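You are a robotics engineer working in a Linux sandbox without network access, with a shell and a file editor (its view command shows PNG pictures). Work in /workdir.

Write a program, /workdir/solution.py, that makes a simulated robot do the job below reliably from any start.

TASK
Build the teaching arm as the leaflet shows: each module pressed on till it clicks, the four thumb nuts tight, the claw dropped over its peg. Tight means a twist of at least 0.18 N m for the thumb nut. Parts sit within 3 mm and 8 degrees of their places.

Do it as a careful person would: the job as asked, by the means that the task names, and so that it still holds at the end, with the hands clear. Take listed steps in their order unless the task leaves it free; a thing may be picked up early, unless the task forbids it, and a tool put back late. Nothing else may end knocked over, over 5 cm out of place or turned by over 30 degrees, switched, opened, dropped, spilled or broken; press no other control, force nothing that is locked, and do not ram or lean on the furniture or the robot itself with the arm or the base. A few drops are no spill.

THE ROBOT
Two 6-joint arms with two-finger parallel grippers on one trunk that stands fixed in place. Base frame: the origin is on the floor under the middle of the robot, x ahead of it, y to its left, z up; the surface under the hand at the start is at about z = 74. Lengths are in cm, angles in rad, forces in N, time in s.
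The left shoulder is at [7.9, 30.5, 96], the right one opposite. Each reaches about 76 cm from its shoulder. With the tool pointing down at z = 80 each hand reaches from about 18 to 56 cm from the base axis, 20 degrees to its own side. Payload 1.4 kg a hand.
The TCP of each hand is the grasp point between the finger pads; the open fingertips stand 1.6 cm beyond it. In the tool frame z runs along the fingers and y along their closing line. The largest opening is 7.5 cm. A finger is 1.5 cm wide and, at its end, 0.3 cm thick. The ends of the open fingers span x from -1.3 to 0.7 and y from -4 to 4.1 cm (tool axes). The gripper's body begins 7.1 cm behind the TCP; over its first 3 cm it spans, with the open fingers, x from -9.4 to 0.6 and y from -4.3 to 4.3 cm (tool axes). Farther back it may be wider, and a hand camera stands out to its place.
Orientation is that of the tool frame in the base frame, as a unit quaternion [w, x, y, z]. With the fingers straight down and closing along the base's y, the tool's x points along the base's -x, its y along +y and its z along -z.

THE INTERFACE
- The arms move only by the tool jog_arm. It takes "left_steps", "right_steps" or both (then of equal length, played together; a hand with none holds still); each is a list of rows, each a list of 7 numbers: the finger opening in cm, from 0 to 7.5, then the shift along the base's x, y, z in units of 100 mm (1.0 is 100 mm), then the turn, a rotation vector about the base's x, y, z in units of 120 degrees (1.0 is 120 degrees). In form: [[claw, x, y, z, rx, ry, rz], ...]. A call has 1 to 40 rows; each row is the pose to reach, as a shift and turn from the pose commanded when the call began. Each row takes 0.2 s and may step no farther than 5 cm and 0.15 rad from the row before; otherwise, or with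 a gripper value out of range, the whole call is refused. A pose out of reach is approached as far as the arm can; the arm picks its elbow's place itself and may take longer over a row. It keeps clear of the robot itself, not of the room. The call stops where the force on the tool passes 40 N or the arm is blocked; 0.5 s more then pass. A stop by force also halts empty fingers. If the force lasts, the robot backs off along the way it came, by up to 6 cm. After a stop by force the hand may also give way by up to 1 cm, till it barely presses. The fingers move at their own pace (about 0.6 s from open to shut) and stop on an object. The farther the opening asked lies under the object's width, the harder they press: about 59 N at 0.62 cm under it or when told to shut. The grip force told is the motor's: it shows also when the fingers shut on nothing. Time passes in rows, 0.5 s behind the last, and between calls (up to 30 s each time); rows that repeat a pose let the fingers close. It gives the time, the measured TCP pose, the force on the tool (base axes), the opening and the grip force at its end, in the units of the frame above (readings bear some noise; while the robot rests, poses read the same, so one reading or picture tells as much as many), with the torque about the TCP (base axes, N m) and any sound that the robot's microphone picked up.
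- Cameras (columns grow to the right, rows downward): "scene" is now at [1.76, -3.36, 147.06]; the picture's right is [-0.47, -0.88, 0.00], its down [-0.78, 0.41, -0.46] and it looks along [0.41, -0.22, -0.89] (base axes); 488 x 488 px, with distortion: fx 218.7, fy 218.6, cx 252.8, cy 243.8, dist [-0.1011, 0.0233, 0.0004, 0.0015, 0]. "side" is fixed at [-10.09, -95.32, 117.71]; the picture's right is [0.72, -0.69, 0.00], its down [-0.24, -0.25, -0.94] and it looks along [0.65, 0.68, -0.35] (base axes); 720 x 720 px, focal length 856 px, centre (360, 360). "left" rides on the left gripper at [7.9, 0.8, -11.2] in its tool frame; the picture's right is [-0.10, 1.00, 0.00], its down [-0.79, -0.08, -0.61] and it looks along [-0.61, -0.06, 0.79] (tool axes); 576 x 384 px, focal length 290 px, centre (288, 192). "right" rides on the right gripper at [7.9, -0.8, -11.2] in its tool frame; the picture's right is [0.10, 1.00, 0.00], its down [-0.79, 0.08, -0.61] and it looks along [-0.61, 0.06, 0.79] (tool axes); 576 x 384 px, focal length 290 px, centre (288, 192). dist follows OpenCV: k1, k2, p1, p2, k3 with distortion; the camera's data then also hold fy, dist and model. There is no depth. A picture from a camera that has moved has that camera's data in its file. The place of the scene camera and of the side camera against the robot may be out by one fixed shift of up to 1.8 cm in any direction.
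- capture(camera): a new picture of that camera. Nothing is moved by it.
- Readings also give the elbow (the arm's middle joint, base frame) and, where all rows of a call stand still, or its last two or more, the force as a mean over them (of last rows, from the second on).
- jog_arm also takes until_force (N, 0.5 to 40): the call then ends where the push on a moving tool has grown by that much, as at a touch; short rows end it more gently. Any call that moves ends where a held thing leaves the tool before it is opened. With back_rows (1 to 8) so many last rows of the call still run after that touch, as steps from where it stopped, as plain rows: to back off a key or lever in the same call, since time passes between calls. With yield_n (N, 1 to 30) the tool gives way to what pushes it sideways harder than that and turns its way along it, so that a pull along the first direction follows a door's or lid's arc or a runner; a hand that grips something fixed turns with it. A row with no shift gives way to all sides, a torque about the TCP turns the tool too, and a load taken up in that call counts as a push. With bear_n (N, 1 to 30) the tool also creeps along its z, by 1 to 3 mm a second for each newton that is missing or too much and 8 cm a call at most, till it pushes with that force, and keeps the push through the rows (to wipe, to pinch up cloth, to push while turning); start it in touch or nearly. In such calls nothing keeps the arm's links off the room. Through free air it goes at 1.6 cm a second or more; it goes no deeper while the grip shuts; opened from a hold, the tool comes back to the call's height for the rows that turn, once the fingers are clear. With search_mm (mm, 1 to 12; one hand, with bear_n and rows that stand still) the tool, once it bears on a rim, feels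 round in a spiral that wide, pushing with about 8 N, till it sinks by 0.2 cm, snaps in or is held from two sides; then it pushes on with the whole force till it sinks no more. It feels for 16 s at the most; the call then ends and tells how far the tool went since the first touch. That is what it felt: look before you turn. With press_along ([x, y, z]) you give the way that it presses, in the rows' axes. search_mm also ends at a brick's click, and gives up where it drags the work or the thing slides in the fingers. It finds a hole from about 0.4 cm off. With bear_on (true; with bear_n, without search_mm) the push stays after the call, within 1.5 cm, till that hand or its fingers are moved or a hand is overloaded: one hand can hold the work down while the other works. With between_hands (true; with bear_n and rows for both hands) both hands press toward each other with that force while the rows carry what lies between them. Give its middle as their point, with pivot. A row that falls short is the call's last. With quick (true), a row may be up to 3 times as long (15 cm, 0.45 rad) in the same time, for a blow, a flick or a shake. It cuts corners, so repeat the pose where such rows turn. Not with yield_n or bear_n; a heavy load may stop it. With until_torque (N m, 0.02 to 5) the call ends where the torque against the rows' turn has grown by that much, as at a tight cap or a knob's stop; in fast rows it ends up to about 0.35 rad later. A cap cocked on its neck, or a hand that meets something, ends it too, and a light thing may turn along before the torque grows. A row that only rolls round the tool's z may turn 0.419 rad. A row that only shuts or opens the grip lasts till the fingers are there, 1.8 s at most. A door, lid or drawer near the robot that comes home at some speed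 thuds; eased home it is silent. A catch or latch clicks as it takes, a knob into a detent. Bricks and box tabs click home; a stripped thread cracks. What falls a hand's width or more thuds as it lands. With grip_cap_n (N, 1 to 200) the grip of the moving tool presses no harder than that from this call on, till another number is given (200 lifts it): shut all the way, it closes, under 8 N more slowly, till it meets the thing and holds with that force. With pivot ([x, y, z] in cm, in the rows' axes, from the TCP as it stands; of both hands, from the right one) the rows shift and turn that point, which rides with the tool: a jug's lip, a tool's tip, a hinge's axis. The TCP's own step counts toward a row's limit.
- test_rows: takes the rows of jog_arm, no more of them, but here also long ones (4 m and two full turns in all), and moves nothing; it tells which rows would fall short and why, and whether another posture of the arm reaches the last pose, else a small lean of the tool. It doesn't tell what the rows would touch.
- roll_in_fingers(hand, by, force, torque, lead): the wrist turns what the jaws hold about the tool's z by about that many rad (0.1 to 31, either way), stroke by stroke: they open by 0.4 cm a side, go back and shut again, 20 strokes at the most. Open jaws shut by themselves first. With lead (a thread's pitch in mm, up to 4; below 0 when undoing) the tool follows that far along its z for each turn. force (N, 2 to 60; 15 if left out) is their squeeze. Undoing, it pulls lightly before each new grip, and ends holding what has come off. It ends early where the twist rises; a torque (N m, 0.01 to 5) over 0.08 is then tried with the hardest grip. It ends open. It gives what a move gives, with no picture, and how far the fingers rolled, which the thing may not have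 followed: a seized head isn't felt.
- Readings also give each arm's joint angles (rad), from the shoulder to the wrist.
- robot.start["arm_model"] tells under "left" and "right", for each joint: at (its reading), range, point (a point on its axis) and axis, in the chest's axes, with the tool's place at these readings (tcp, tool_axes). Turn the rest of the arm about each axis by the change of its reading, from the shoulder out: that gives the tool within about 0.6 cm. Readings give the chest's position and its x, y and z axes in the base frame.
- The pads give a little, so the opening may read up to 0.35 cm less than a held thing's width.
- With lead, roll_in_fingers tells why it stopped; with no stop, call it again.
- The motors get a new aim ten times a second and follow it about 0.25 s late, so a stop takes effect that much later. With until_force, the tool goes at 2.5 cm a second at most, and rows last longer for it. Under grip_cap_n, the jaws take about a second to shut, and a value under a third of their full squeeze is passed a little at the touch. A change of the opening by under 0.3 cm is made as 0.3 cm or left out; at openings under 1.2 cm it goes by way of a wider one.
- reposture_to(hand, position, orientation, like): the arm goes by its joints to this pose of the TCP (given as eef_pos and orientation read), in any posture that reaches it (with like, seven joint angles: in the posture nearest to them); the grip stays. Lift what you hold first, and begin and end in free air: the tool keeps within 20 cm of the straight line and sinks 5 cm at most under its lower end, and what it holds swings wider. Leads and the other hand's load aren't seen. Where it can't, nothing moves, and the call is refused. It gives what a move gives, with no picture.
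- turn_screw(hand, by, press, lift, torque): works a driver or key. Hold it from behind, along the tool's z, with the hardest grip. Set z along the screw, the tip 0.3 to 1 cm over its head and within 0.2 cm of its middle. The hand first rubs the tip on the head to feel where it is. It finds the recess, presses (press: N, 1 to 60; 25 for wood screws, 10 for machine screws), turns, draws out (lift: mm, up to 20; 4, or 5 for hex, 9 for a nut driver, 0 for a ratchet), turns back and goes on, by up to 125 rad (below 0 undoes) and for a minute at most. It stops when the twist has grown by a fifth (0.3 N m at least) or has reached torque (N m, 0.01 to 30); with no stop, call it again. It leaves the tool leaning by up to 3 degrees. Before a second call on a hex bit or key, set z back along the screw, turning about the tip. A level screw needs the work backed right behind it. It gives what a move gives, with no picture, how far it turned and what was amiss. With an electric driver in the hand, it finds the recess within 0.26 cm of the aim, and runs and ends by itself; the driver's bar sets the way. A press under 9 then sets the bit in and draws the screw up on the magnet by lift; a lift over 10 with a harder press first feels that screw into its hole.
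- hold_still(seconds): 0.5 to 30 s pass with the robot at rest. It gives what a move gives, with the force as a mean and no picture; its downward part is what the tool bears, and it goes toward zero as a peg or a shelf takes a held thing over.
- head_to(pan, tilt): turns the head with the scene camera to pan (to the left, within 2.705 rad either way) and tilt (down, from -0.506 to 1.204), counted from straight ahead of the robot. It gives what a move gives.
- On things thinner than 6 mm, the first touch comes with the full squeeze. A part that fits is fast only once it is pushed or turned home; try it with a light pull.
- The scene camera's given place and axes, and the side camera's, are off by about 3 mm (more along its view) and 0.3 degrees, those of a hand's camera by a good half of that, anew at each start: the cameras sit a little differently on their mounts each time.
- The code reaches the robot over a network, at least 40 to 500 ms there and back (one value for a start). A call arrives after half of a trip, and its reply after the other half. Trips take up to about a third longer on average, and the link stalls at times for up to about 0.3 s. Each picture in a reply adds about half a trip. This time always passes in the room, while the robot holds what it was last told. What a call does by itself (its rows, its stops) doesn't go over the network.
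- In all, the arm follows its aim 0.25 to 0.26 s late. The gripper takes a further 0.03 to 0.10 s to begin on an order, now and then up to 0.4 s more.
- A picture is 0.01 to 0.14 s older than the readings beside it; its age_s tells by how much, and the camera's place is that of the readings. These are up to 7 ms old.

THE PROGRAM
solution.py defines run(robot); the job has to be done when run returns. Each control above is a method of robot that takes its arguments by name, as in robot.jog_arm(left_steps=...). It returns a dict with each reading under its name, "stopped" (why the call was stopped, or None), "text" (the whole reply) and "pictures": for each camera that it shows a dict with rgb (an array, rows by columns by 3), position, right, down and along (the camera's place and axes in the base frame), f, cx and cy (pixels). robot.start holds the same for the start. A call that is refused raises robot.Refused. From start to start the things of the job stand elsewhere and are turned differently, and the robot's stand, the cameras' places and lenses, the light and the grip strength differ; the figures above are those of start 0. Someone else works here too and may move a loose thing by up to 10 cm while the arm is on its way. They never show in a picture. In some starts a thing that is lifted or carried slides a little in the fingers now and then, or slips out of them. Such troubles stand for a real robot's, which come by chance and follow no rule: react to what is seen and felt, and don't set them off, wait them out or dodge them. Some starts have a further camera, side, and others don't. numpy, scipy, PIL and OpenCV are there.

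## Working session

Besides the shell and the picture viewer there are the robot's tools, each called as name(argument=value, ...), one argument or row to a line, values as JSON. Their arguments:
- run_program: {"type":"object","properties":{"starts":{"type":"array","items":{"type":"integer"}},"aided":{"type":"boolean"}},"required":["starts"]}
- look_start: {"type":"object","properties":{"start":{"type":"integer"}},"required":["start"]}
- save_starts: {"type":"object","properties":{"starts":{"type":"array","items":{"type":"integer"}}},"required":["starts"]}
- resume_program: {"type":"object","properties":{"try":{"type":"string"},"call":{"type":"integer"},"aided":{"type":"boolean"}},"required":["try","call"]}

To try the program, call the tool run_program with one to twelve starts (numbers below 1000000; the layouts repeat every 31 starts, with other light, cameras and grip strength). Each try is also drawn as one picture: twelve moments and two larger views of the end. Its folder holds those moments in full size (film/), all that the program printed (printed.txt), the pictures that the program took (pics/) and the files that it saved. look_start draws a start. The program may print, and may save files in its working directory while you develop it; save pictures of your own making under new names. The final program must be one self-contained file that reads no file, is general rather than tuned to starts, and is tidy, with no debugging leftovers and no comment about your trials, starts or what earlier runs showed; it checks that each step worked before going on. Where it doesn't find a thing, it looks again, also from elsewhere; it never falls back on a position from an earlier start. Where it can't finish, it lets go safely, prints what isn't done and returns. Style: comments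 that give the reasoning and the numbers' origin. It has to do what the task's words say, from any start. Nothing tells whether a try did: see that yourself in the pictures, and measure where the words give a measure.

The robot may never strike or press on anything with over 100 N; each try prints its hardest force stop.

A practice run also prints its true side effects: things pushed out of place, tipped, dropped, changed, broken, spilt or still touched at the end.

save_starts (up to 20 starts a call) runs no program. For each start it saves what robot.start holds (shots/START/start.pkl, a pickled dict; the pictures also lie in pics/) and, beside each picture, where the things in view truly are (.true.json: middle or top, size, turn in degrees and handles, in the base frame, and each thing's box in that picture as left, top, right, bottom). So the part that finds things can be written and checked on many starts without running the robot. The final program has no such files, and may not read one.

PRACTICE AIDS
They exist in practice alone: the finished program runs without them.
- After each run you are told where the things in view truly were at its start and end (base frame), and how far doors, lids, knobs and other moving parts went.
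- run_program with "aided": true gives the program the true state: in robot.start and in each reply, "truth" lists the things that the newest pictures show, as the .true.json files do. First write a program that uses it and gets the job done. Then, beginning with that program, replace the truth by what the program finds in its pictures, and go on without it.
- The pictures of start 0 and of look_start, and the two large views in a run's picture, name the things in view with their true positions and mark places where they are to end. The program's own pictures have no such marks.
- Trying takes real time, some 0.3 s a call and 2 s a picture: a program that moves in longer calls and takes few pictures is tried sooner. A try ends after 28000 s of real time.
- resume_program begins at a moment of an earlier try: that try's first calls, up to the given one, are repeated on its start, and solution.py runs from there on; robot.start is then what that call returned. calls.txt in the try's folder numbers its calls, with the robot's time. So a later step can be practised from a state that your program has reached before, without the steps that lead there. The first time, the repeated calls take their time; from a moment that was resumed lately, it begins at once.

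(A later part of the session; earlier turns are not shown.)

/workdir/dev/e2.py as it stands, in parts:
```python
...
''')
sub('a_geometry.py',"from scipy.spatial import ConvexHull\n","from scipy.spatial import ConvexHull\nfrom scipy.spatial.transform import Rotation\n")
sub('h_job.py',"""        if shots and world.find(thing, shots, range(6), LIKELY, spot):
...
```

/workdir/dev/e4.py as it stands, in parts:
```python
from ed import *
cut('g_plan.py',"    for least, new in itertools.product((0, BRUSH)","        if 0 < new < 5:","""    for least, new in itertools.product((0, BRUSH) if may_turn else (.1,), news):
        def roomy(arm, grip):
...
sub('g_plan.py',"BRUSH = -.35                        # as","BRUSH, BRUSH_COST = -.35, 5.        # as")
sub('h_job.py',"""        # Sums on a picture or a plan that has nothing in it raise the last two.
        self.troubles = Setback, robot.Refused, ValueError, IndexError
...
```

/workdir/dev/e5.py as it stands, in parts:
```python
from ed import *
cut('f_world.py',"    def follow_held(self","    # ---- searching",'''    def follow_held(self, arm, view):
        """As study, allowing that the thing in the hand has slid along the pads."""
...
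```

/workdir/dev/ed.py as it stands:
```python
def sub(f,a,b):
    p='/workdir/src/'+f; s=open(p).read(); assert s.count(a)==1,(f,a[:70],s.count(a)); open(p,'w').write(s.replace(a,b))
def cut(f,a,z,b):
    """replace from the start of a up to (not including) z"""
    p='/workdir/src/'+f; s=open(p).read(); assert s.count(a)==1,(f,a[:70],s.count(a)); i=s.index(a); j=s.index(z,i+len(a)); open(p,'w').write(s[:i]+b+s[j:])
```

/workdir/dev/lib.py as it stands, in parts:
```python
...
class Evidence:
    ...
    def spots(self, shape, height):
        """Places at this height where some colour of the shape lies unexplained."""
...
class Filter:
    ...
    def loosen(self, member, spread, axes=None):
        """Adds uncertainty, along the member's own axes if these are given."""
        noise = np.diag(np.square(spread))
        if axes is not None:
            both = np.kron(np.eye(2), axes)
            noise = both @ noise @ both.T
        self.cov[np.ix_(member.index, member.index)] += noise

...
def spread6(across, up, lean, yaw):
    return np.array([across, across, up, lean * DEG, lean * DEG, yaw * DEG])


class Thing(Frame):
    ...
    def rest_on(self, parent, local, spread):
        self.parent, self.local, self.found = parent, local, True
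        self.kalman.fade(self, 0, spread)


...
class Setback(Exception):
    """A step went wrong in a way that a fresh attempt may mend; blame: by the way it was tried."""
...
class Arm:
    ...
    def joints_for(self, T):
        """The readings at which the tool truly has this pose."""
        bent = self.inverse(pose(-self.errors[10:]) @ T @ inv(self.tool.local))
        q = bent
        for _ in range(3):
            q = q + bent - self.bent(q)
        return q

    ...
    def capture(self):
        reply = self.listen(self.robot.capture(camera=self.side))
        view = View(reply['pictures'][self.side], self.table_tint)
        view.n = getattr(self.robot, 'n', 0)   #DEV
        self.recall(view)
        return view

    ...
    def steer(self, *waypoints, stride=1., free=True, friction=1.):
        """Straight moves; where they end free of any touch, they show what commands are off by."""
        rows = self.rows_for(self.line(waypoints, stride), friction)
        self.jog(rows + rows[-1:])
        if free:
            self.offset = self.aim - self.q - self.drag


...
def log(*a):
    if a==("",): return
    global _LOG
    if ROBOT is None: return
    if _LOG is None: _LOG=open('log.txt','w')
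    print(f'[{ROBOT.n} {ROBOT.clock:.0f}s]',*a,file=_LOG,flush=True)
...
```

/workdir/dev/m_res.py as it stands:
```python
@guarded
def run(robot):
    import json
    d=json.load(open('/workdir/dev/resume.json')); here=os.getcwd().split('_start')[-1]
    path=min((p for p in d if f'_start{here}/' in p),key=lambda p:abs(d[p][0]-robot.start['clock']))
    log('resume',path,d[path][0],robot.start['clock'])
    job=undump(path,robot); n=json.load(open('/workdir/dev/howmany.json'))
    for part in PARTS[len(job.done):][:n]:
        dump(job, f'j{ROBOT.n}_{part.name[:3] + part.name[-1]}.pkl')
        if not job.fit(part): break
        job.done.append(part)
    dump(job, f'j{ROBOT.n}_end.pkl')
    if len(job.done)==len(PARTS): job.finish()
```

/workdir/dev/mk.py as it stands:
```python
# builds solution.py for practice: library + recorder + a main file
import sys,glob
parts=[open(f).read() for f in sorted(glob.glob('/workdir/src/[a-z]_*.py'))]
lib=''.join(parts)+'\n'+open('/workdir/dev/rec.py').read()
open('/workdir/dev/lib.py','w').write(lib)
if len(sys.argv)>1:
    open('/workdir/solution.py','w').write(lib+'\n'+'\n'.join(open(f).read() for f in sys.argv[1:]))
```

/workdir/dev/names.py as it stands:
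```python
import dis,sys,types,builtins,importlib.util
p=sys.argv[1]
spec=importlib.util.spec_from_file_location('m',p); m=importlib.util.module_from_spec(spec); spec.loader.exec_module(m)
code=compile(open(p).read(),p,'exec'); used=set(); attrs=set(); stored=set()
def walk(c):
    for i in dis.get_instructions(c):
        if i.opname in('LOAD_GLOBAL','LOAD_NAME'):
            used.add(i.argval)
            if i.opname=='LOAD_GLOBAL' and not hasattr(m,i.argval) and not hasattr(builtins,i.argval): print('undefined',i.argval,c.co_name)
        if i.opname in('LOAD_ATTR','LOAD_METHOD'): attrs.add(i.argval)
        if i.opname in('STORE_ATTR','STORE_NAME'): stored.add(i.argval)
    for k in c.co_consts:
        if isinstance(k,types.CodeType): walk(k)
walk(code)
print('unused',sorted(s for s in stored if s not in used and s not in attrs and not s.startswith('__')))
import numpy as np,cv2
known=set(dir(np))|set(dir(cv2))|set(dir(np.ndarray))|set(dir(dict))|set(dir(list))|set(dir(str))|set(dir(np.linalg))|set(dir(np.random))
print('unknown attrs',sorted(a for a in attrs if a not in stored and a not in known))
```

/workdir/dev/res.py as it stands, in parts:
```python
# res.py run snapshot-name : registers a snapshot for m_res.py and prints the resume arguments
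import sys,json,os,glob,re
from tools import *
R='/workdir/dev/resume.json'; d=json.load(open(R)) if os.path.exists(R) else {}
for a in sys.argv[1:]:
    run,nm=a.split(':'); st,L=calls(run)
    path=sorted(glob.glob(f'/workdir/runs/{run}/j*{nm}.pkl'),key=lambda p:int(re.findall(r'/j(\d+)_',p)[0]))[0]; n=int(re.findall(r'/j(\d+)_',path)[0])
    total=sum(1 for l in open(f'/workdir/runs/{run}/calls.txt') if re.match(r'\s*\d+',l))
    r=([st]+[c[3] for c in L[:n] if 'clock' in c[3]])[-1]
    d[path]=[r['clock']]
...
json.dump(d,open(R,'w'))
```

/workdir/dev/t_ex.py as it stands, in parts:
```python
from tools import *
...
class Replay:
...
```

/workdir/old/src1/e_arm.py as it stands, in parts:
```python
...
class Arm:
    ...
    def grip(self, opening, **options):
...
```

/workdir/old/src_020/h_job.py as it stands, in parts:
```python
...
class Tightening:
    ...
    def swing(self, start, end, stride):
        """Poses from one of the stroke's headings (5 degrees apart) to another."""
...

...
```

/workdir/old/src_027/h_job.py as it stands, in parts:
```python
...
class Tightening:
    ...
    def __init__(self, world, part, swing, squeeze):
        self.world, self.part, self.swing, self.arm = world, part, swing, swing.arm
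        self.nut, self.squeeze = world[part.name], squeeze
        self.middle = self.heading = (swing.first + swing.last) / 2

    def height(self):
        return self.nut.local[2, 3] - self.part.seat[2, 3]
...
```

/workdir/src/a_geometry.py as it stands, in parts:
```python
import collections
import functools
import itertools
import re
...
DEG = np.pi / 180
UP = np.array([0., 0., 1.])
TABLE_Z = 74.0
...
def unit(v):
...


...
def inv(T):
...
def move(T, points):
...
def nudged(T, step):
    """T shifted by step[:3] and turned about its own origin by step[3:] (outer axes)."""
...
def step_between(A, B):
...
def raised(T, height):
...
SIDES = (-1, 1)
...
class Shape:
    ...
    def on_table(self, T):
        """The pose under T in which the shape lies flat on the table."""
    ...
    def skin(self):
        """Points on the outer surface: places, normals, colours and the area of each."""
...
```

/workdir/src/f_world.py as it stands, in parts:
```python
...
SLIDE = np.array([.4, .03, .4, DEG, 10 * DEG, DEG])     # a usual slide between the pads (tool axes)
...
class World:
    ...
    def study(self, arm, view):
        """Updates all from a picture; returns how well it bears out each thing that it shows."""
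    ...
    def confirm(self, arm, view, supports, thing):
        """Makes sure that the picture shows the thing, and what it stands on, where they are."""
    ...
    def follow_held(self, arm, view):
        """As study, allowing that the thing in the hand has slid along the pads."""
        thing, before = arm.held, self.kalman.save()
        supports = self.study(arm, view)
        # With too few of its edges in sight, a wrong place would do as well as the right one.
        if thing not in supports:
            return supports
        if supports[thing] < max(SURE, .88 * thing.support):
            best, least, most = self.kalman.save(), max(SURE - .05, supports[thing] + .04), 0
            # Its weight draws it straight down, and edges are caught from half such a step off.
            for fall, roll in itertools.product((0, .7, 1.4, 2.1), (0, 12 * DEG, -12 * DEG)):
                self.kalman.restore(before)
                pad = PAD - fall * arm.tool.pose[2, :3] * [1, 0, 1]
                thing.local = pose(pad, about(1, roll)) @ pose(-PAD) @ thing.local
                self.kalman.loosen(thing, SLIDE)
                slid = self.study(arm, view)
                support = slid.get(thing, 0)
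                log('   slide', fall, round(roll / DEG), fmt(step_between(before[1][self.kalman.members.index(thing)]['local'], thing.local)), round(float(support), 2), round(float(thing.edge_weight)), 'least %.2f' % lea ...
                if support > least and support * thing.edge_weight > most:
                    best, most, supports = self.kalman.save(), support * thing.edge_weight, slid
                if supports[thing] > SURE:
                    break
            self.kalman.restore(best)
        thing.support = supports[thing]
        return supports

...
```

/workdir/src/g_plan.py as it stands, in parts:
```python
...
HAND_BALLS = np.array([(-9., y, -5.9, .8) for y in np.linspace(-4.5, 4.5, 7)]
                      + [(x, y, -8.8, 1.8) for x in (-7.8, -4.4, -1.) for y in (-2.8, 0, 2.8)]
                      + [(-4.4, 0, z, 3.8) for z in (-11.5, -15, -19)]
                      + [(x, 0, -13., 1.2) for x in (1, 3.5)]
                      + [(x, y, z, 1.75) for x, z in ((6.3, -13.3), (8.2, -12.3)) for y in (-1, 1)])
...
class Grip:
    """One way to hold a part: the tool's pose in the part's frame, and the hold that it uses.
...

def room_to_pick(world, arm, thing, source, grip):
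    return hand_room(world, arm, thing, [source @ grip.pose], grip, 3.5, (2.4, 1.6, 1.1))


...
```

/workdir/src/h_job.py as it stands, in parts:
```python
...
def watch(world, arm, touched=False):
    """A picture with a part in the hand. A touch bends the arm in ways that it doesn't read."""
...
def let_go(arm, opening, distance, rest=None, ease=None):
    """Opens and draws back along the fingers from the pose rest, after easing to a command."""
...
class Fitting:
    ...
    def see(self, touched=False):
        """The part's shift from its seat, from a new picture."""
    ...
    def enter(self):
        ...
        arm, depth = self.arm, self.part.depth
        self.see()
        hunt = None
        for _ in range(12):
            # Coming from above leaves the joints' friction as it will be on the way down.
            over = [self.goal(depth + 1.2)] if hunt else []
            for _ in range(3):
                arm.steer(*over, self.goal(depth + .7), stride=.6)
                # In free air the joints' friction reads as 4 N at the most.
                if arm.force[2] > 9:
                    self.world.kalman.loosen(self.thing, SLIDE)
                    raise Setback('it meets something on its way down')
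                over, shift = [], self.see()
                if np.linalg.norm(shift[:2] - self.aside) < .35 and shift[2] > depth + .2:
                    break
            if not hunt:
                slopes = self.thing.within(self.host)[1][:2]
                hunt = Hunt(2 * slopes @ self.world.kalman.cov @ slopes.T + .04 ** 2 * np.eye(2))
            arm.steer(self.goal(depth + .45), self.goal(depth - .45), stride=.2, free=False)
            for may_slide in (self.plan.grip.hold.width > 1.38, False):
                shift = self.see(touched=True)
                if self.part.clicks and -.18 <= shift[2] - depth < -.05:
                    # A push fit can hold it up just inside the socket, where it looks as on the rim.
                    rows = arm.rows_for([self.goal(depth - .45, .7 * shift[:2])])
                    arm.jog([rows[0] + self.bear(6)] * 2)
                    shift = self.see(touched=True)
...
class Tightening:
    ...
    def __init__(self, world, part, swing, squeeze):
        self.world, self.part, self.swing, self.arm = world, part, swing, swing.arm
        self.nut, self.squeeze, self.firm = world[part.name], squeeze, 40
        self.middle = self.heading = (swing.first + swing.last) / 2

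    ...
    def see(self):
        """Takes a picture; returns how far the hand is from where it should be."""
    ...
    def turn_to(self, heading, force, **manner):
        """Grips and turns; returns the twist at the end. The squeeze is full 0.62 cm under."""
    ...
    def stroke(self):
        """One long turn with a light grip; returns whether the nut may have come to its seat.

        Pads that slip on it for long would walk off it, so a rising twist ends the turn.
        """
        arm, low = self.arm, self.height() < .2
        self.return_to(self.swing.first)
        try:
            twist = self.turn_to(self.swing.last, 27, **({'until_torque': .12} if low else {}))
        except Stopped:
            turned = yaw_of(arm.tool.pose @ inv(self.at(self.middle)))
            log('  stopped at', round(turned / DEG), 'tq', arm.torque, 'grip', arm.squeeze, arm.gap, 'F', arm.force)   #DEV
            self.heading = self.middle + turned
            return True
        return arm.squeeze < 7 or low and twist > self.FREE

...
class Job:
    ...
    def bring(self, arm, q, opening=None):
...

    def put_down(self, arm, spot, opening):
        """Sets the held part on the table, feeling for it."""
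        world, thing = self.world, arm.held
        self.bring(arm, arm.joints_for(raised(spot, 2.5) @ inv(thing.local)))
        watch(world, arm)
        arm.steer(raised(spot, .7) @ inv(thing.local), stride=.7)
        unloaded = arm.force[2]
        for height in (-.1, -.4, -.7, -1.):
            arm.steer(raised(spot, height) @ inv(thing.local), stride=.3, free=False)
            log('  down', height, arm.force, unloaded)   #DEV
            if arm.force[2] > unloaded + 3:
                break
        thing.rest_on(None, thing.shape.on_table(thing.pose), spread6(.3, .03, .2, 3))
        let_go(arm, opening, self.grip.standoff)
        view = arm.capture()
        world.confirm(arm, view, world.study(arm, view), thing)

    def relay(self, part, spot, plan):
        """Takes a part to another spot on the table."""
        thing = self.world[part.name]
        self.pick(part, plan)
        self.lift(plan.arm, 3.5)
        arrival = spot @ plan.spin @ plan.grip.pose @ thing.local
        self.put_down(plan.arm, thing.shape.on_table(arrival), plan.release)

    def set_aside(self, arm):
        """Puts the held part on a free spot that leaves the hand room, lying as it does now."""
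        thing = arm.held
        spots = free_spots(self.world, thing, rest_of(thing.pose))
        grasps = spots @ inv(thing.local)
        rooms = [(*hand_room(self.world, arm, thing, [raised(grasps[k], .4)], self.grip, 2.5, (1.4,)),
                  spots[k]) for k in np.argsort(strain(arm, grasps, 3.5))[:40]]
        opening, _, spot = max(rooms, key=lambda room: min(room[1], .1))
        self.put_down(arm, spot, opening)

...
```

```bash
cd /workdir; cat src/b_shapes.py src/c_vision.py
```

```text
# ---------------------------------------------------------------- the kit's shapes
# Sizes are in cm, measured in hand-camera pictures of the kit. Each shape has its origin in the
# middle of its underside (under its socket, if it has one) and its x along the base's when fitted.

BASE_TOP, TRAY_TOP, STAND_TOP = 1.385, .8, 1.4
STUDS = [(x, y) for y in (3.6, -3.6) for x in (-8.7, .3)]       # those far from the robot first
LEAFLET_WIDTH, LEAFLET_SLOPE = 41.5, 1.08


def seat_wall(x, y, length, width):
    """The low white wall around a module's seat on the base."""
    thick, z = .29, (BASE_TOP, 1.87)
    return ([box(WHITE, span(x, length), span(y + s * (width - thick) / 2, thick), z) for s in SIDES]
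            + [box(WHITE, span(x + s * (length - thick) / 2, thick), span(y, width), z) for s in SIDES])


def claw_link(side, start, end):
    dx, dy = np.subtract(end, start)
    x, y = np.add(start, end) / 2
    return box(GREY, span(x, np.hypot(dx, dy)), span(side * y, .59), (.02, 1.13),
               side * np.arctan2(dy, dx))


# The rim of its socket tells which way round a fallen part lies.
SOCKET = box(ANY, 1.4, .9, (-.03, 0))
SHAPES = {kind: Shape(solids) for kind, solids in {
    'base': [box(SLATE, 21.76, 13., (.77, BASE_TOP)),
             *[rod(STEEL, .56, x, y, (BASE_TOP, 5.6)) for x, y in STUDS],
             *[rod(ALU, .56, x, y, (5.6, 6.38)) for x, y in STUDS],
             *seat_wall(-4.21, 0, 4.65, 2.67), *seat_wall(6.79, -3.79, 6.29, 3.69),
             *seat_wall(6.79, 3.02, 6.27, 4.67),
             *[rod(BLACK, 3.17, a * 9.48, b * 5.08, (0, .15)) for a in SIDES for b in SIDES]],
    'battery': [box(BLUE, 5.52, 2.93, (0, 1.78))],
    'board': [box(BLACK, 5.48, 3.91, (0, 1.35)), box(GREEN, 5.28, 3.7, (1.35, 1.44)),
              box(WHITE, span(1.39, 1.38), 2.37, (1.44, 1.71)),
              box(GOLD, span(1.39, .43), 1.55, (1.71, 2.34)),
              box(BLACK, span(-1.28, 1.36), span(-.08, 1.36), (1.44, 1.56)),
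              box(WHITE, span(-1.31, 2.2), span(1.4, .59), (1.44, 1.62))],
    'radio': [box(RED, 1.35, 2.34, (0, 1.93)), box(ALU, .83, 1.66, (1.93, 1.97))],
    'servo': [box(BLACK, 3.92, 1.93, (0, 1.11)), box(STEEL, 3.92, 1.93, (1.11, 2.29)),
              box(BLACK, 3.92, 1.93, (2.29, 3.5)), rod(WHITE, 1.48, 0, 0, (3.5, 4.42)),
              box(GOLD, .97, .55, (4.42, 5.22))],
    'spacer': [rod(MIRROR, 1.39, 0, 0, (0, 3.77)), rod(BLACK, .63, 0, 0, (-.01, 3.78))],
    'nut': [rod(GOLD, 2.58, 0, 0, (0, 1.235)), rod(ANY, .6, 0, 0, (-.01, 1.245))],
    'deck': [box(ORANGE, 11.08, 5.2, (0, .54)),
             *[box(ORANGE, span(s * 4.5, 2.18), 9.37, (0, .54)) for s in SIDES],
             *[rod(ANY, .68, a * 4.5, b * 3.6, (.53, .55)) for a in SIDES for b in SIDES],
             rod(ANY, 1.59, 0, 0, (.53, .55))],
    'disc': [rod(WHITE, 5.18, 0, 0, (0, 1.27)), box(GREY, 1.34, .79, (1.27, 2.16)),
             box(BLACK, 1.05, .65, (-.03, 0))],
    'shoulder': [box(ORANGE, 4.2, 2.4, (0, .79)), box(BLACK, 4.15, 2.34, (.79, 3.35)), SOCKET,
                 box(GREY, 1.36, .83, (3.35, 4.24)), rod(WHITE, 2.01, 0, (-1.4, 1.4), 2.08)],
    'upper': [*[box(ORANGE, 2.96, span(s * 1.33, .3), (0, 5.75)) for s in SIDES],
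              box(SLATE, 2.74, 2.36, (0, 1.35)), box(GREY, 2.74, 2.36, (4.98, 5.75)),
              box(GREY, 1.34, .84, (5.75, 6.63)), SOCKET,
              *[rod(ANY, 1.05, 0, span(s * 1.33, .32), z) for s in SIDES for z in (2.28, 3.99)]],
    'elbow': [box(BLACK, 3.15, 1.94, (0, 2.66)), box(GREY, 1.36, .83, (2.66, 3.54)),
              rod(WHITE, 1.5, 0, (-1.19, 1.19), 1.68), SOCKET],
    'forearm': [box(ORANGE, 2.76, 2.38, (0, 1.74)), box(ORANGE, (1.38, 8.94), 1.93, (0, .45)), SOCKET,
                *[box(ORANGE, (1.38, 5.77), span(s * 1.05, .28), (0, 1.74)) for s in SIDES],
                box(GREY, 1.32, .81, (1.74, 2.63)), box(GREY, span(7.49, 1.36), .81, (.45, 1.34))],
    'head': [box(WHITE, 2.18, 2.57, (0, 2.35)), rod(BLACK, 1.25, (1.09, 1.57), 0, 1.57), SOCKET],
    'claw': [box(BLACK, 2.95, 3.31, (0, 1.97)),
             *[rod(WHITE, 1.39, .49, s * .8, (1.97, 2.19)) for s in SIDES],
             *[claw_link(s, (1.39, 1.31), (3.65, 2.28)) for s in SIDES],
             *[claw_link(s, (3.65, 2.28), (6., 1.41)) for s in SIDES]],
    'tray': [box(WHITE, 19.98, 9.95, (0, .7))],
    'stand': [box(WHITE, 10.35, 7.89, (0, .34)),
              *[box(WHITE, span(s * 4.5, .8), 7.89, (0, STAND_TOP - .05)) for s in SIDES]],
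    'leaflet': [box(WHITE, (.5, 16.), 42., (0, .2)),
                *Shape([box(WHITE, (0, 30.), LEAFLET_WIDTH, (-.4, 0)),
                        box(ANY, (.8, 29.2), 39.9, (0, .02))])
                .placed(pose((0, 0, .3), about(1, -LEAFLET_SLOPE)))],
}.items()}
DISC_BODY, DISC_PEG = (Shape([solid]) for solid in SHAPES['disc'].solids[:2])
ROUND = ('nut', 'spacer')


def look_alikes(kind):
    """The turns of a thing that leave its looks the same."""
    lopsided = kind in ('base', 'tray', 'board', 'forearm', 'head', 'claw')
    step = 360 if lopsided else 90 if kind in ROUND else 180
    turns = pose(yaw=np.arange(0, 360, step) * DEG)
    if kind in (*ROUND, 'battery', 'deck'):
        return np.concatenate([turns, SHAPES[kind].overturned(turns)])
    return turns


# ---------------------------------------------------------------- pictures

def colour_features(rgb):
    """Log red/green, log blue/green and log brightness: light and colour cast only shift them."""
    log = np.log(np.asarray(rgb, 'f4') + 10)
    return np.stack([log[..., 0] - log[..., 1], log[..., 2] - log[..., 1], log.mean(-1)], -1)


# Each colour's features less the table's, as they spread in hand pictures of the kit:
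# three means, three standard deviations and the correlations 0-1, 0-2 and 1-2.
COLOURS = np.array([
    (0, 0, 0, .5, .5, .8, 0, 0, 0),                                 # anything
    (-.003, .003, -.061, .026, .025, .182, -.05, .09, -.11),        # table
    (.121, -.064, -1.161, .054, .055, .268, -.62, .40, -.44),       # black
    (.153, -.089, -.493, .026, .027, .167, -.08, -.03, .01),        # slate
    (.141, -.080, -.562, .033, .034, .281, -.36, .24, -.33),        # grey
    (.186, -.175, .240, .028, .026, .197, -.12, -.09, -.06),        # white
    (.755, -.656, -.277, .141, .160, .288, -.53, -.32, .17),        # orange
    (.350, -.898, -.329, .087, .120, .289, -.12, -.12, .15),        # gold
    (-.357, -.561, -.570, .283, .104, .253, -.23, .43, -.16),       # green
    (1.174, -.023, -.882, .137, .089, .277, -.01, -.09, -.04),      # red
    (-.249, .392, -.504, .139, .110, .345, -.51, .41, -.35),        # blue
    (.167, -.139, .048, .036, .041, .195, -.59, .14, -.21),         # aluminium
    (.065, -.021, -.505, .067, .054, .232, -.80, -.24, .21),        # steel
    (.110, -.080, -.250, .060, .060, .330, -.80, .20, -.20),        # what mirrors its surroundings
    (.164, -.119, -.783, .031, .033, .215, -.30, .24, -.26),        # finger
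])
TINT = COLOURS[:, :3].astype('f4')
WHITEN = np.array([np.linalg.cholesky(np.linalg.inv(
    np.outer(row[:3], row[:3]) * [[1, row[3], row[4]], [row[3], 1, row[5]], [row[4], row[5], 1]]))
    for row in COLOURS[:, 3:]], 'f4')


def misfit(features, colour):
    z = np.einsum('...i,...ij->...j', features - TINT[colour], WHITEN[colour])
    return (z * z).sum(-1)


def likeness(features, colour):
    """Log likelihood of a colour: zero at four standard deviations, long-tailed for shadows."""
    z = (features - TINT[colour]) @ WHITEN[colour]
    return (6 - 5 * np.log1p((z * z).sum(-1) / 7)).astype('f4')


class View:
    """One hand-camera picture, its colours taken relative to the blue of the table."""

    def __init__(self, picture, table_tint):
        self.rgb = picture['rgb'].astype('f4')
        self.size = np.array(self.rgb.shape[1::-1])
        self.focal = picture['f']
        self.centre = np.array([picture['cx'], picture['cy']]) - .5
        axes = np.array([picture['right'], picture['down'], picture['along']]).T
        self.reported = pose(picture['position'], nearest_rotation(axes))
        self.features = colour_features(cv2.GaussianBlur(self.rgb, (0, 0), .6)) - table_tint

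    def project(self, points):
        return points[..., :2] / np.maximum(points[..., 2:], .5) * self.focal + self.centre

    def rays(self, pixels):
        flat = (pixels.reshape(-1, 2) - self.centre) / self.focal
        return np.c_[flat, np.ones(len(flat))]

    def inside(self, pixels, margin=0):
        return ((pixels >= margin) & (pixels < self.size - 1 - margin)).all(-1)


def sample(image, pixels):
    return cv2.remap(image, pixels.astype('f4'), None, cv2.INTER_LINEAR,
                     borderMode=cv2.BORDER_REPLICATE)


class Edges:
    """The visible edge points of one shape, each with up to three steps in the picture near it."""

    def __init__(self, view, items, k, table, reach):
        self.view, self.count = view, 0
        shape, T = items[k]
        eye = -T[:3, 3] @ T[:3, :3]
        spacing = 4 * max(np.linalg.norm(eye - shape.middle), 8) / view.focal
        points, directions = shape.outline(eye, spacing)
        seen = move(T, points)
        pixels = view.project(seen)
        tangent = view.project(move(T, points + .02 * directions)) - pixels
        keep = (seen[:, 2] > 3) & view.inside(pixels, 4)
        keep &= np.linalg.norm(tangent, axis=1) * seen[:, 2] > .005 * view.focal
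        if keep.sum() < 6:
            return
        points, z, pixels, tangent = points[keep], seen[keep, 2:], pixels[keep], unit(tangent[keep])
        normal = tangent[:, ::-1] * [1, -1]

        # Rays to both sides of each point tell whether it shows, and between which colours.
        beside = pixels[:, None] + np.array([[-2.2], [-.4], [.4], [2.2]]) * normal[:, None]
        depth, colour, facing, item = (a.reshape(len(z), 4, *a.shape[1:])
                                       for a in cast(items, view.rays(beside), table))
        left, right = colour[:, 1], colour[:, 2]
        keep = (depth[:, 1:3] > z - .25).all(1)
        keep &= ((item[:, 1:3] == k) & (depth[:, 1:3] < z + .35)).any(1)
        keep &= ~((item != k) & (depth < z - .3)).any(1)
        keep &= (left != right) | ((facing[:, 1] * facing[:, 2]).sum(1) < .8)
        if keep.sum() < 6:
            return
        self.points, self.pixels, self.normal = points[keep], pixels[keep], normal[keep]
        self.count = len(self.points)
        left, right, colour = left[keep], right[keep], colour[keep]
        vague = np.isin([left, right], (ANY, STEEL, MIRROR)).any(0)
        narrow = (colour[:, 0] != left) | (colour[:, 3] != right)
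        self.trust = (np.where(left == right, .25, 1) * np.where(narrow, .4, 1)
                      * np.where(vague, .5, 1))
        self._match(tangent[keep], left, right, vague, reach)

    def _match(self, tangent, left, right, vague, reach):
        """Scores every step along each normal by its strength and the colours to its sides."""
        offsets = np.arange(-reach - 2, reach + 2.1, .5)
        line = self.pixels[:, None] + offsets[:, None] * self.normal[:, None]
        profile = sum(sample(self.view.rgb, line + s * tangent[:, None]) for s in (-1.2, 0, 1.2))
        rise = (profile[:, 5:-3] - profile[:, 3:-5]) / 3
        strength = np.sqrt(rise.mean(-1) ** 2 + .5 * rise.var(-1))
        features = sample(self.view.features, line)
        fit = 1 / (1 + (misfit(features[:, :-8], left[:, None]) / 45) ** 2)
        fit /= 1 + (misfit(features[:, 8:], right[:, None]) / 45) ** 2
        weight = np.array([2, 2, 1.])
        wanted = (TINT[right] - TINT[left]) * weight
        got = (features[:, 7:-1] - features[:, 1:-7]) * weight
        agreement = np.clip(.2 + 1.3 * (unit(got) * unit(wanted)[:, None]).sum(-1), 0, 1)
        distinct = ~vague & (np.linalg.norm(wanted, axis=1) > .3)
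        score = fit * np.where(distinct[:, None], agreement, .6) / (1 + (8 / (strength + .1)) ** 2)
        before, at, after = strength[:, :-2], strength[:, 1:-1], strength[:, 2:]
        score = score[:, 1:-1] * ((at >= before) & (at > after))
        vertex = np.clip(.5 * (before - after) / np.minimum(before - 2 * at + after, -1e-6), -1, 1)
        best = np.argsort(-score, 1)[:, :3]
        self.weights = np.take_along_axis(score, best, 1)
        self.offsets = np.take_along_axis(offsets[5:-5] + .5 * vertex, best, 1)

    def system(self, T, blur):
        """Residuals, weights and slopes for a step of the shape, given as T in camera axes."""
        seen = move(T, self.points)
        shift = ((self.view.project(seen) - self.pixels) * self.normal).sum(1)
        residuals = self.offsets - shift[:, None]
        weights = self.weights * np.exp(-.5 * (residuals / blur) ** 2)
        total = weights.sum(1)
        self.hit = total / (total + .15)
        lateral = self.normal * self.view.focal / seen[:, 2:]
        slope = np.c_[lateral, -(lateral * seen[:, :2]).sum(1) / seen[:, 2]]
        return ((weights * residuals).sum(1) / (total + 1e-12), self.hit * self.trust,
                np.c_[slope, np.cross(seen - T[:3, 3], slope)])

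    def support(self):
        """The share of the expected edges that the picture bears out."""
        return self.hit @ self.trust / self.trust.sum()


class Evidence:
    """How much better each colour explains each pixel than what is known to be there."""

    CELL = 2

    def __init__(self, view, camera, items):
        self.view, self.camera, self.to_camera = view, camera, inv(camera)
        width, height = view.size
        self.pixels = np.stack(np.meshgrid(np.arange(0, width, self.CELL),
                                           np.arange(0, height, self.CELL)), -1)
        features = view.features[::self.CELL, ::self.CELL]
        self.like = np.stack([likeness(features, c) for c in range(len(TINT))])
        self.like[ANY] = 0
        # Beyond the table's rim anything may show, so nothing counts there.
        self.blue = cv2.morphologyEx((self.like[TABLE] > 2).astype('u1'), cv2.MORPH_OPEN,
                                     np.ones((5, 5)))
        self.on_table = np.zeros_like(self.blue)
        if self.blue.any():
            cv2.fillConvexPoly(self.on_table, cv2.convexHull(cv2.findNonZero(self.blue)), 1)
        self.back = np.maximum(self.like[TABLE], 0)
        self.depth = np.full(self.back.shape, np.inf)
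        self.explain(items)

    def render(self, items):
        return (a.reshape(self.back.shape + a.shape[1:]) for a in
                cast(items, self.view.rays(self.pixels), self.to_camera @ pose(UP * TABLE_Z)))

    def explain(self, items):
        """Takes known things (shape, pose in the base frame) out of the running."""
        depth, colour, _, item = self.render([(shape, self.to_camera @ T) for shape, T in items])
        for c in np.unique(colour[item >= 0]):
            covered = (colour == c) & (item >= 0)
            grown = cv2.dilate(covered.astype('u1'), np.ones((3, 3))) > 0
            self.back[grown] = np.maximum(self.back, self.like[WHITE if c == ANY else c])[grown]
        self.depth = np.minimum(self.depth, np.where(item >= 0, depth, np.inf))

    def score(self, shape, poses, thinning=1):
        """Per pose: the gain summed over the surface (cm2), the area that shows, that in all."""
        places, normals, colours, areas = (a[::thinning] for a in shape.skin())
        seen = (self.to_camera @ poses).astype('f4')
        eyes = -(seen[:, None, :3, 3] @ seen[:, :3, :3])[:, 0]
        facing = thinning * areas * np.maximum(unit(eyes - shape.middle) @ normals.T, 0)
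        x, y, z = np.moveaxis(seen[:, :3, :3] @ places.T.astype('f4') + seen[:, :3, 3:], 1, 0)
        scale = self.view.focal / self.CELL / np.maximum(z, 1)
        u = (x * scale + (self.view.centre[0] / self.CELL + .5)).astype(int)
        v = (y * scale + (self.view.centre[1] / self.CELL + .5)).astype(int)
        rows, columns = self.back.shape
        inside = (u > 0) & (u < columns) & (v > 0) & (v < rows) & (z > 3)
        cell = (v * columns + u) * inside
        weight = facing * (inside & (self.depth.take(cell) > z - .5) & (colours != ANY))
        gain = self.like.take(cell + colours * self.back.size) - self.back.take(cell)
        return (np.clip(gain, -3, 3) * weight).sum(1), weight.sum(1), facing.sum(1)

    def cover(self, shape, seen):
        """The gain summed over the pixels that a shape covers, given its pose in camera axes."""
        depth, colour, _, item = self.render([(shape, seen)])
        gain = np.take_along_axis(self.like, colour[None], 0)[0] - self.back
        return np.clip(gain, -3, 3)[(item == 0) & (colour != ANY) & (depth < self.depth + .5)].sum()

    def shows_table(self, places):
        pixels = self.view.project(move(self.to_camera, places))
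        return sample(self.blue, pixels / self.CELL) * self.view.inside(pixels)

    def spots(self, shape, height):
        """Places at this height where some colour of the shape lies unexplained."""
        _, _, colours, areas = shape.skin()
        main = [c for c in set(colours) - {ANY} if areas[colours == c].sum() > .12 * areas.sum()]
        free = (self.like[main].max(0) - self.back > 1.5) & (self.on_table > 0)
        free = cv2.morphologyEx(free.astype('u1'), cv2.MORPH_OPEN, np.ones((2, 2))) > 0
        rays = self.view.rays(self.pixels[free]) @ self.camera[:3, :3].T
        rays = rays[rays[:, 2] < -.2]
        return self.camera[:3, 3] + rays * (height - self.camera[2, 3]) / rays[:, 2:]
```

```bash
cd /workdir; cat src/d_belief.py
```

```text
# ---------------------------------------------------------------- what is where

class Filter:
    """One Kalman filter over both arms' reading errors and the poses of all things."""

    def __init__(self):
        self.cov = np.zeros((0, 0))
        self.members = []

    def enrol(self, member, spread):
        old = len(self.cov)
        self.cov = np.pad(self.cov, (0, len(spread)))
        member.index = np.arange(old, len(self.cov))
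        self.members.append(member)
        self.loosen(member, spread)

    def loosen(self, member, spread, axes=None):
        """Adds uncertainty, along the member's own axes if these are given."""
        noise = np.diag(np.square(spread))
        if axes is not None:
            both = np.kron(np.eye(2), axes)
            noise = both @ noise @ both.T
        self.cov[np.ix_(member.index, member.index)] += noise

    def fade(self, member, keep, spread):
        """Keeps this share of what was known about the member; the rest becomes fresh doubt."""
        self.cov[member.index] *= keep
        self.cov[:, member.index] *= keep
        self.loosen(member, np.sqrt(1 - keep ** 2) * np.asarray(spread))

    def shift(self, step):
        for member in self.members:
            member.shift(step[member.index])

    def observe(self, slopes, residual, spread):
        innovation = slopes @ self.cov @ slopes.T + np.diag(np.square(spread))
        gain = np.linalg.solve(innovation, slopes @ self.cov).T
        self.shift(gain @ residual)
        self.settle(gain @ slopes @ self.cov)

    def settle(self, drop):
        self.cov -= drop
        self.cov = (self.cov + self.cov.T) / 2

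    def spread(self, slopes):                                                     #DEV
        return np.sqrt(np.maximum(((slopes @ self.cov) * slopes).sum(1), 0))      #DEV
                                                                                  #DEV
    def save(self):
        return self.cov.copy(), [dict(vars(member)) for member in self.members]

    def restore(self, saved):
        """Takes back a guess that the picture did not bear out."""
        self.cov = saved[0].copy()
        for member, state in zip(self.members, saved[1]):
            vars(member).update(state)


class Frame:
    """An uncertain pose within a parent frame (None: the robot's base frame)."""

    def __init__(self, kalman, parent, local, spread):
        self.kalman, self.parent, self.local = kalman, parent, local
        kalman.enrol(self, spread)

    def shift(self, step):
        self.local = nudged(self.local, step)

    @property
    def pose(self):
        return self.parent.pose @ self.local if self.parent else self.local

    def locate(self):
        """The pose in the base frame and its slopes with respect to the filter's state."""
        T, slopes = (self.parent.locate() if self.parent
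                     else (np.eye(4), np.zeros((6, len(self.kalman.cov)))))
        R = T[:3, :3]
        slopes[:3] -= cross_matrix(R @ self.local[:3, 3]) @ slopes[3:]
        slopes[:3, self.index[:3]] += R
        slopes[3:, self.index[3:]] += R
        return T @ self.local, slopes

    def within(self, other):
        """As locate, but in the axes of another frame."""
        return relative(other.locate(), self.locate()) if other else self.locate()

    def attach(self, parent):
        """Rides with a new parent from now on, without moving."""
        self.local, slopes = self.within(parent)
        self.parent = parent
        cov = self.kalman.cov
        cov[self.index] = slopes @ cov
        cov[:, self.index] = cov @ slopes.T

    def insist(self, other, wanted, spread):
        """Feeds in that the pose within the other frame is the wanted one."""
        T, slopes = self.within(other)
        self.kalman.observe(slopes, step_between(T, wanted), spread)


def relative(outer, inner):
    (A, slopes_a), (B, slopes_b) = outer, inner
    slopes = slopes_b - slopes_a
    slopes[:3] += cross_matrix(B[:3, 3] - A[:3, 3]) @ slopes_a[3:]
    R = A[:3, :3].T
    return inv(A) @ B, np.vstack([R @ slopes[:3], R @ slopes[3:]])


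def spread6(across, up, lean, yaw):
    return np.array([across, across, up, lean * DEG, lean * DEG, yaw * DEG])


class Thing(Frame):
    def __init__(self, kalman, name):
        super().__init__(kalman, None, np.eye(4), np.zeros(6))
        self.name, self.kind = name, name.rstrip(' 1234')
        self.shape = SHAPES[self.kind]
        self.found = self.fitted = False
        self.support = self.edge_weight = 0.

    def chain(self):
        """This thing, the one that it stands on, and so on down."""
        return [self] + (self.parent.chain() if isinstance(self.parent, Thing) else [])

    @property
    def known(self):
        return all(thing.found for thing in self.chain())

    def rest_on(self, parent, local, spread):
        self.parent, self.local, self.found = parent, local, True
        self.kalman.fade(self, 0, spread)


def fit_edges(kalman, view, camera, things, others, ceiling=14.):
    """Pulls the filter's state until the edges of the things lie on those in the picture.

    Returns the step made, the fall in covariance that goes with it, and each thing's edges.
    others() gives what else may hide them, as (shape, pose in the base frame).
    """
    total, drop = np.zeros(len(kalman.cov)), np.zeros_like(kalman.cov)
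    edges = {}
    while True:
        eye = camera.locate()
        to_camera = inv(eye[0])
        placed = [relative(eye, thing.locate()) for thing in things]
        items = [(thing.shape, T) for thing, (T, _) in zip(things, placed)]
        items += [(shape, to_camera @ T) for shape, T in others()]
        table = to_camera @ pose(UP * TABLE_Z)
        edges, slopes, reaches = {}, [], []
        for k, (thing, (T, slope)) in enumerate(zip(things, placed)):
            doubt = np.sqrt(np.maximum(((slope @ (kalman.cov - drop)) * slope).sum(1), 0))
            play = doubt[:3].max() + .5 * thing.shape.radius * doubt[3:].max()
            distance = max(np.linalg.norm(move(T, thing.shape.middle)), 8)
            reach = np.ceil(np.clip(2.5 + 2.5 * play * view.focal / distance, 3, ceiling))
            found = Edges(view, items, k, table, reach)
            if found.count:
                edges[thing] = found
                slopes.append(slope)
                reaches.append(reach)
        if not edges:
            return total, drop, edges
        slopes = np.vstack(slopes)
        spread = kalman.cov @ slopes.T
        prior = slopes @ spread
        for share in np.geomspace(.6, .25, 5):
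            to_camera = inv(camera.pose)
            info, pull = np.zeros_like(prior), np.zeros(len(prior))
            for k, ((thing, found), reach) in enumerate(zip(edges.items(), reaches)):
                T = to_camera @ thing.pose
                blur = share * reach
                residual, weight, slope = found.system(T, blur)
                weighted = slope.T * weight / (1.3 * blur) ** 2
                # Blur and bevels bias all edges of a thing alike, which caps what they can tell.
                distance = np.linalg.norm(T[:3, 3])
                ray = T[:3, 3] / distance
                floor = np.diag([(.25 * distance / view.focal) ** 2] * 3
                                + [(distance / view.focal * .3 / thing.shape.radius) ** 2] * 3)
                floor[:3, :3] += np.outer(ray, ray) * (
                    .2 * distance ** 2 / view.focal / thing.shape.radius) ** 2
                damping = np.linalg.inv(np.eye(6) + weighted @ slope @ floor)
                rows = slice(6 * k, 6 * k + 6)
                info[rows, rows] = damping @ weighted @ slope
                pull[rows] = damping @ weighted @ residual
            gain = spread @ np.linalg.inv(np.eye(len(prior)) + info @ prior)
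            step = gain @ (pull + info @ (slopes @ total))
            kalman.shift(step - total)
            total = step
        drop = gain @ info @ spread.T
        if max(reaches) <= 4:
            break
        ceiling = max(4., np.ceil(max(reaches) / 2))
    to_camera = inv(camera.pose)
    for thing, found in edges.items():
        found.system(to_camera @ thing.pose, 1.)
    return total, drop, edges
```

```bash
cd /workdir/dev; cp -r ../src ../old/src_039b; cat > /tmp/e1.py <<'EOF'
from ed import *
sub('f_world.py', """                if support > least and support * thing.edge_weight > most:
""", """                # Of so many far guesses, one will look a little better by chance.
                if support > least + .08 * bool(fall or roll) and support * thing.edge_weight > most:
""")
sub('h_job.py', """                # In free air the joints' friction reads as 4 N at the most.
                if arm.force[2] > 9:
                    self.world.kalman.loosen(self.thing, SLIDE)
                    raise Setback('it meets something on its way down')
                over, shift = [], self.see()
""", """                over, shift = [], self.see()
                # In free air the joints' friction reads as 4 N at the most.
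                if arm.force[2] > 9 and shift[2] > depth + .3:
                    self.world.kalman.loosen(self.thing, SLIDE)
                    raise Setback('it meets something on its way down')
""")
sub('h_job.py', """        self.nut, self.squeeze, self.firm = world[part.name], squeeze, 40
""", """        self.nut, self.squeeze = world[part.name], squeeze
        # The squeeze for trying the nut (N), and the rise in twist that ends a long turn (N m).
        self.firm, self.alarm = 40, .12
""")
sub('h_job.py', """            twist = self.turn_to(self.swing.last, 27, **({'until_torque': .12} if low else {}))
""", """            twist = self.turn_to(self.swing.last, 27, **({'until_torque': self.alarm} if low else {}))
""")
sub('h_job.py', """            self.heading = self.middle + turned
            return True
""", """            # Should the nut prove free, that was the joints' friction.
            self.heading, self.alarm = self.middle + turned, min(self.alarm + .05, .22)
            return True
""")
sub('g_plan.py', '''def room_to_pick(world''', '''def setting_down(arm, spot):
    """The tool's pose that has what it holds at a spot on the table.

    A part that is held askew goes down askew too, rather than the hand tilting into the table.
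    """
    thing, flat = arm.held, spot @ inv(arm.held.local)
    tips = [(x, side * arm.gap / 2, z) for x, _, z in Grip.TIPS for side in SIDES]
    feet = np.vstack([move(thing.local, thing.shape.skin()[0]), tips])
    for angle in np.arange(0, 90, 5) * DEG:
        T = nudged(flat, np.r_[0, 0, 0, angle * unit(np.cross(UP, flat[:3, 2]))])
        T = raised(T, TABLE_Z - move(T, feet)[:, 2].min())
        if (move(T, HAND_BALLS[:, :3])[:, 2] - HAND_BALLS[:, 3]).min() > TABLE_Z:
            break
    return T


def room_to_pick(world''')
cut('h_job.py', "    def put_down(self, arm, spot, opening):", "    def relay(self", '''    def put_down(self, arm, spot, opening):
        """Sets the held part on the table, feeling for it."""
        world, thing = self.world, arm.held
        self.bring(arm, arm.joints_for(raised(setting_down(arm, spot), 2.5)))
        watch(world, arm)
        goal = setting_down(arm, spot)
        # Where something stops the hand this near the table, it is safest to let go right there.
        with contextlib.suppress(Stopped):
            arm.steer(raised(goal, .7), stride=.7)
            touch = min(arm.force[2], 5) + 3
            for height in (-.1, -.4, -.7, -1.):
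                if arm.force[2] < touch:
                    arm.steer(raised(goal, height), stride=.3, free=False)
                    log('  down', height, arm.force, touch)   #DEV
        askew = np.linalg.norm(step_between(spot, thing.pose)[3:5]) > 12 * DEG
        thing.rest_on(None, thing.shape.on_table(thing.pose), spread6(.3, .03, .2, 3))
        let_go(arm, opening, self.grip.standoff)
        if askew:
            thing.found = False
            raise Setback('it may have fallen over as it was set down', blame=False)
        view = arm.capture()
        world.confirm(arm, view, world.study(arm, view), thing)

''')
sub('h_job.py', """        grasps = spots @ inv(thing.local)
""", """        grasps = spots @ inv(spots[0]) @ setting_down(arm, spots[0])
""")
sub('a_geometry.py', "import collections\n", "import collections\nimport contextlib\n")
EOF
cat ed.py; PYTHONPATH=. python /tmp/e1.py; grep -n "def relay" -B3 ../src/h_job.py; python mk.py; cat t_sl.py | head -40
```

```text
def sub(f,a,b):
    p='/workdir/src/'+f; s=open(p).read(); assert s.count(a)==1,(f,a[:70],s.count(a)); open(p,'w').write(s.replace(a,b))
def cut(f,a,z,b):
    """replace from the start of a up to (not including) z"""
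    p='/workdir/src/'+f; s=open(p).read(); assert s.count(a)==1,(f,a[:70],s.count(a)); i=s.index(a); j=s.index(z,i+len(a)); open(p,'w').write(s[:i]+b+s[j:])
602-        view = arm.capture()
603-        world.confirm(arm, view, world.study(arm, view), thing)
604-
605:    def relay(self, part, spot, plan):
from tools import *
src=open('t_ex.py').read().split('import lib')[0]; exec(src)
import lib
for arg in sys.argv[1:]:
    run,call=arg.split(':'); call=int(call)
    snaps=[(int(os.path.basename(p)[1:].split('_')[0]),p) for p in glob.glob(f'/workdir/runs/{run}/j*.pkl') if 'tig' not in p]
    n,path=max(s for s in snaps if s[0]<call)
    print('==',arg,os.path.basename(path))
    r=Replay(run,n); job=undump(path,r)
    for t in job.world.things.values(): t.__dict__.setdefault('fitted',False); t.__dict__.setdefault('edge_weight',0); t.shape=lib.SHAPES[t.kind]
    def lg(*a):
        if r.n>call+1: raise SystemExit('done')
        if r.n>=call and 'slide' in a[0]: print(f'[{r.n}]',*a)
    lib.log=lg; lib.snap=lambda *a:None; lib.dump=lambda *a:None; lib.ROBOT=r
    try: job.build()
    except SystemExit as e: print(e)
    except Exception as e: print('ERR',repr(e))
```

```bash
cd /workdir/dev; timeout 500 python t_sl.py 036_start271:950 036_start252:55 033_start205:71 2>&1 | cut -c1-150 | tail -50; python res.py 039_start333:nut2; grep -h "slide" ../runs/039_start*/log.txt | awk '{ if ($4!=0 || $5!=0) print }' | awk '{s=$(NF-3); l=$NF; if (s>l) print}' | head -30
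```

```text
== 036_start271:950 j943_shor.pkl
[950]    slide 0 0 (-0.01 -0.00 -0.01|-0.0 0.0 -0.1) 0.25 135 least 0.55
[950]    slide 0 12 (0.26 -0.00 -0.26|-0.0 12.0 -0.0) 0.24 142 least 0.55
[950]    slide 0 -12 (-0.33 -0.00 0.18|-0.0 -12.0 0.0) 0.24 138 least 0.55
[950]    slide 0.7 0 (0.39 -0.00 0.57|0.0 0.0 -0.0) 0.3 147 least 0.55
[950]    slide 0.7 12 (0.66 -0.00 0.32|-0.1 12.0 -0.1) 0.21 126 least 0.55
[950]    slide 0.7 -12 (0.07 -0.00 0.75|0.0 -12.0 0.0) 0.31 148 least 0.55
[950]    slide 1.4 0 (0.79 -0.00 1.14|-0.0 0.0 -0.0) 0.3 151 least 0.55
[950]    slide 1.4 12 (1.06 -0.00 0.90|-0.0 12.0 -0.0) 0.26 157 least 0.55
[950]    slide 1.4 -12 (0.47 -0.00 1.33|-0.0 -12.0 -0.0) 0.45 147 least 0.55
[950]    slide 2.1 0 (1.59 -0.06 1.72|0.6 7.6 -0.6) 0.77 160 least 0.55
done
== 036_start252:55 j44_baty.pkl
[55]    slide 0 0 (0.28 -0.00 0.66|-0.0 9.1 -0.0) 0.55 88 least 0.55
[55]    slide 0 12 (0.32 -0.00 0.62|0.1 9.1 0.0) 0.83 83 least 0.55
done
== 033_start205:71 j62_sero.pkl
[71]    slide 0 0 (0.02 -0.00 -0.04|0.0 0.0 -0.0) 0.34 164 least 0.55
[71]    slide 0 12 (0.40 -0.00 -0.31|-0.1 12.0 0.0) 0.42 163 least 0.55
[71]    slide 0 -12 (-0.54 0.00 -0.67|0.2 -26.7 0.1) 0.46 157 least 0.55
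[71]    slide 0.7 0 (0.31 -0.00 0.60|-0.0 0.0 0.0) 0.33 147 least 0.55
[71]    slide 0.7 12 (0.69 -0.00 0.33|0.0 12.0 0.0) 0.4 134 least 0.55
[71]    slide 0.7 -12 (-0.78 0.01 0.96|-0.6 -26.7 0.3) 0.5 142 least 0.55
[71]    slide 1.4 0 (1.21 0.00 1.20|-0.1 9.3 0.3) 0.75 156 least 0.55
done
039_start333 call 339 j339_nut2.pkl [575.7]
[179 293s]    slide 0 -12 (-0.50 -0.00 0.13|-0.0 -6.6 0.0) 0.57 8 least 0.55
[197 390s]    slide 0 -12 (-0.02 -0.00 0.05|-0.1 -1.7 0.1) 0.67 32 least 0.63
[122 196s]    slide 0.7 0 (0.04 -0.00 0.27|-0.1 8.9 0.0) 0.62 11 least 0.61
[166 263s]    slide 0 -12 (-0.57 -0.00 0.19|-0.2 -9.3 0.1) 0.61 13 least 0.60
[744 1305s]    slide 0.7 12 (0.36 -0.00 -0.02|-0.0 11.2 -0.1) 0.59 69 least 0.58
```

```bash
cd /workdir/dev; echo 1 > howmany.json; python mk.py m_res.py; python names.py /workdir/solution.py
```

```text
unused ['Job', '_ex', 'blame', 'io', 'merit', 'persistent_id', 'persistent_load', 'spread']
unknown attrs ['Pickler', 'Unpickler', '__traceback__', '_getframe', 'as_matrix', 'boss', 'cache', 'closing', 'co_name', 'equations', 'extract_tb', 'f_code', 'flush', 'format_exc', 'getcwd', 'groupby', 'jog_arm', 'lineno', 'makedirs', 'namedtuple', 'process_time', 'product', 'release', 'spare', 'spin', 'suppress', 'top', 'x', 'y']
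```

resume_program(
  try="039_start333",
  call=339,
)

```text
start 333: the program ran to its end; ended at 846 s after 139 calls; force stops 0; side effects: none; picture: runs/040_start333/film.png
truly, at the start (base frame, cm): arm base middle [58.3, -4.3, 77.2], turned -92.0 degrees; battery pack middle [43.6, -19.8, 74.9], turned -81.0 degrees; spacer middle [55.6, 35.7, 76.7], turned -94.0 degrees; spacer middle [55.3, 30.7, 76.7], turned -94.0 degrees; spacer middle [54.9, 25.7, 76.7], turned -94.0 degrees; spacer middle [54.5, 20.7, 76.7], turned -94.0 degrees; deck plate middle [71.8, 17.6, 75.7], turned -85.0 degrees; claw middle [65.7, -40.1, 75.1], turned -109.0 degrees; control board middle [41.9, -29.7, 75.2], turned -58.0 degrees; radio module middle [49.8, -44.0, 75.0], turned -79.0 degrees; base servo middle [47.3, 4.5, 76.6], turned -110.0 degrees; thumb nut middle [50.0, 36.1, 75.4], turned -94.0 degrees; thumb nut middle [49.7, 31.1, 75.4], turned -94.0 degrees; thumb nut middle [49.3, 26.1, 75.4], turned -94.0 degrees; thumb nut middle [49.0, 21.1, 75.4], turned -94.0 degrees; turret disc middle [59.5, -25.7, 75.1], turned -68.0 degrees
truly, at the end (base frame, cm): arm base middle [58.1, -4.2, 77.2], turned -91.0 degrees; battery pack middle [54.3, -10.9, 76.3], turned -91.0 degrees; spacer middle [54.6, -4.5, 77.3], turned -120.0 degrees; spacer middle [54.7, 4.6, 77.3], turned -120.0 degrees; spacer middle [61.7, -4.6, 77.3], turned -121.0 degrees; spacer middle [61.9, 4.4, 77.3], turned -106.0 degrees; deck plate middle [58.2, 0.0, 79.5], turned -91.0 degrees; claw middle [65.7, -40.1, 75.1], turned -109.0 degrees; control board middle [61.0, -11.0, 76.6], turned -91.0 degrees; radio module middle [61.0, -12.4, 78.1], turned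 -91.0 degrees; base servo middle [58.2, 0.0, 78.1], turned -91.0 degrees; thumb nut middle [50.1, 36.1, 75.4], turned -94.0 degrees; thumb nut middle [49.7, 31.1, 75.4], turned -94.0 degrees; thumb nut middle [61.7, -4.6, 80.4], turned -112.0 degrees; thumb nut middle [61.9, 4.4, 80.4], turned -96.0 degrees; turret disc middle [59.5, -25.7, 75.1], turned -68.0 degrees
nut 2: stopped in row 12 (left hand): the held thing left the tool; the commanded pose is now the measured one
```

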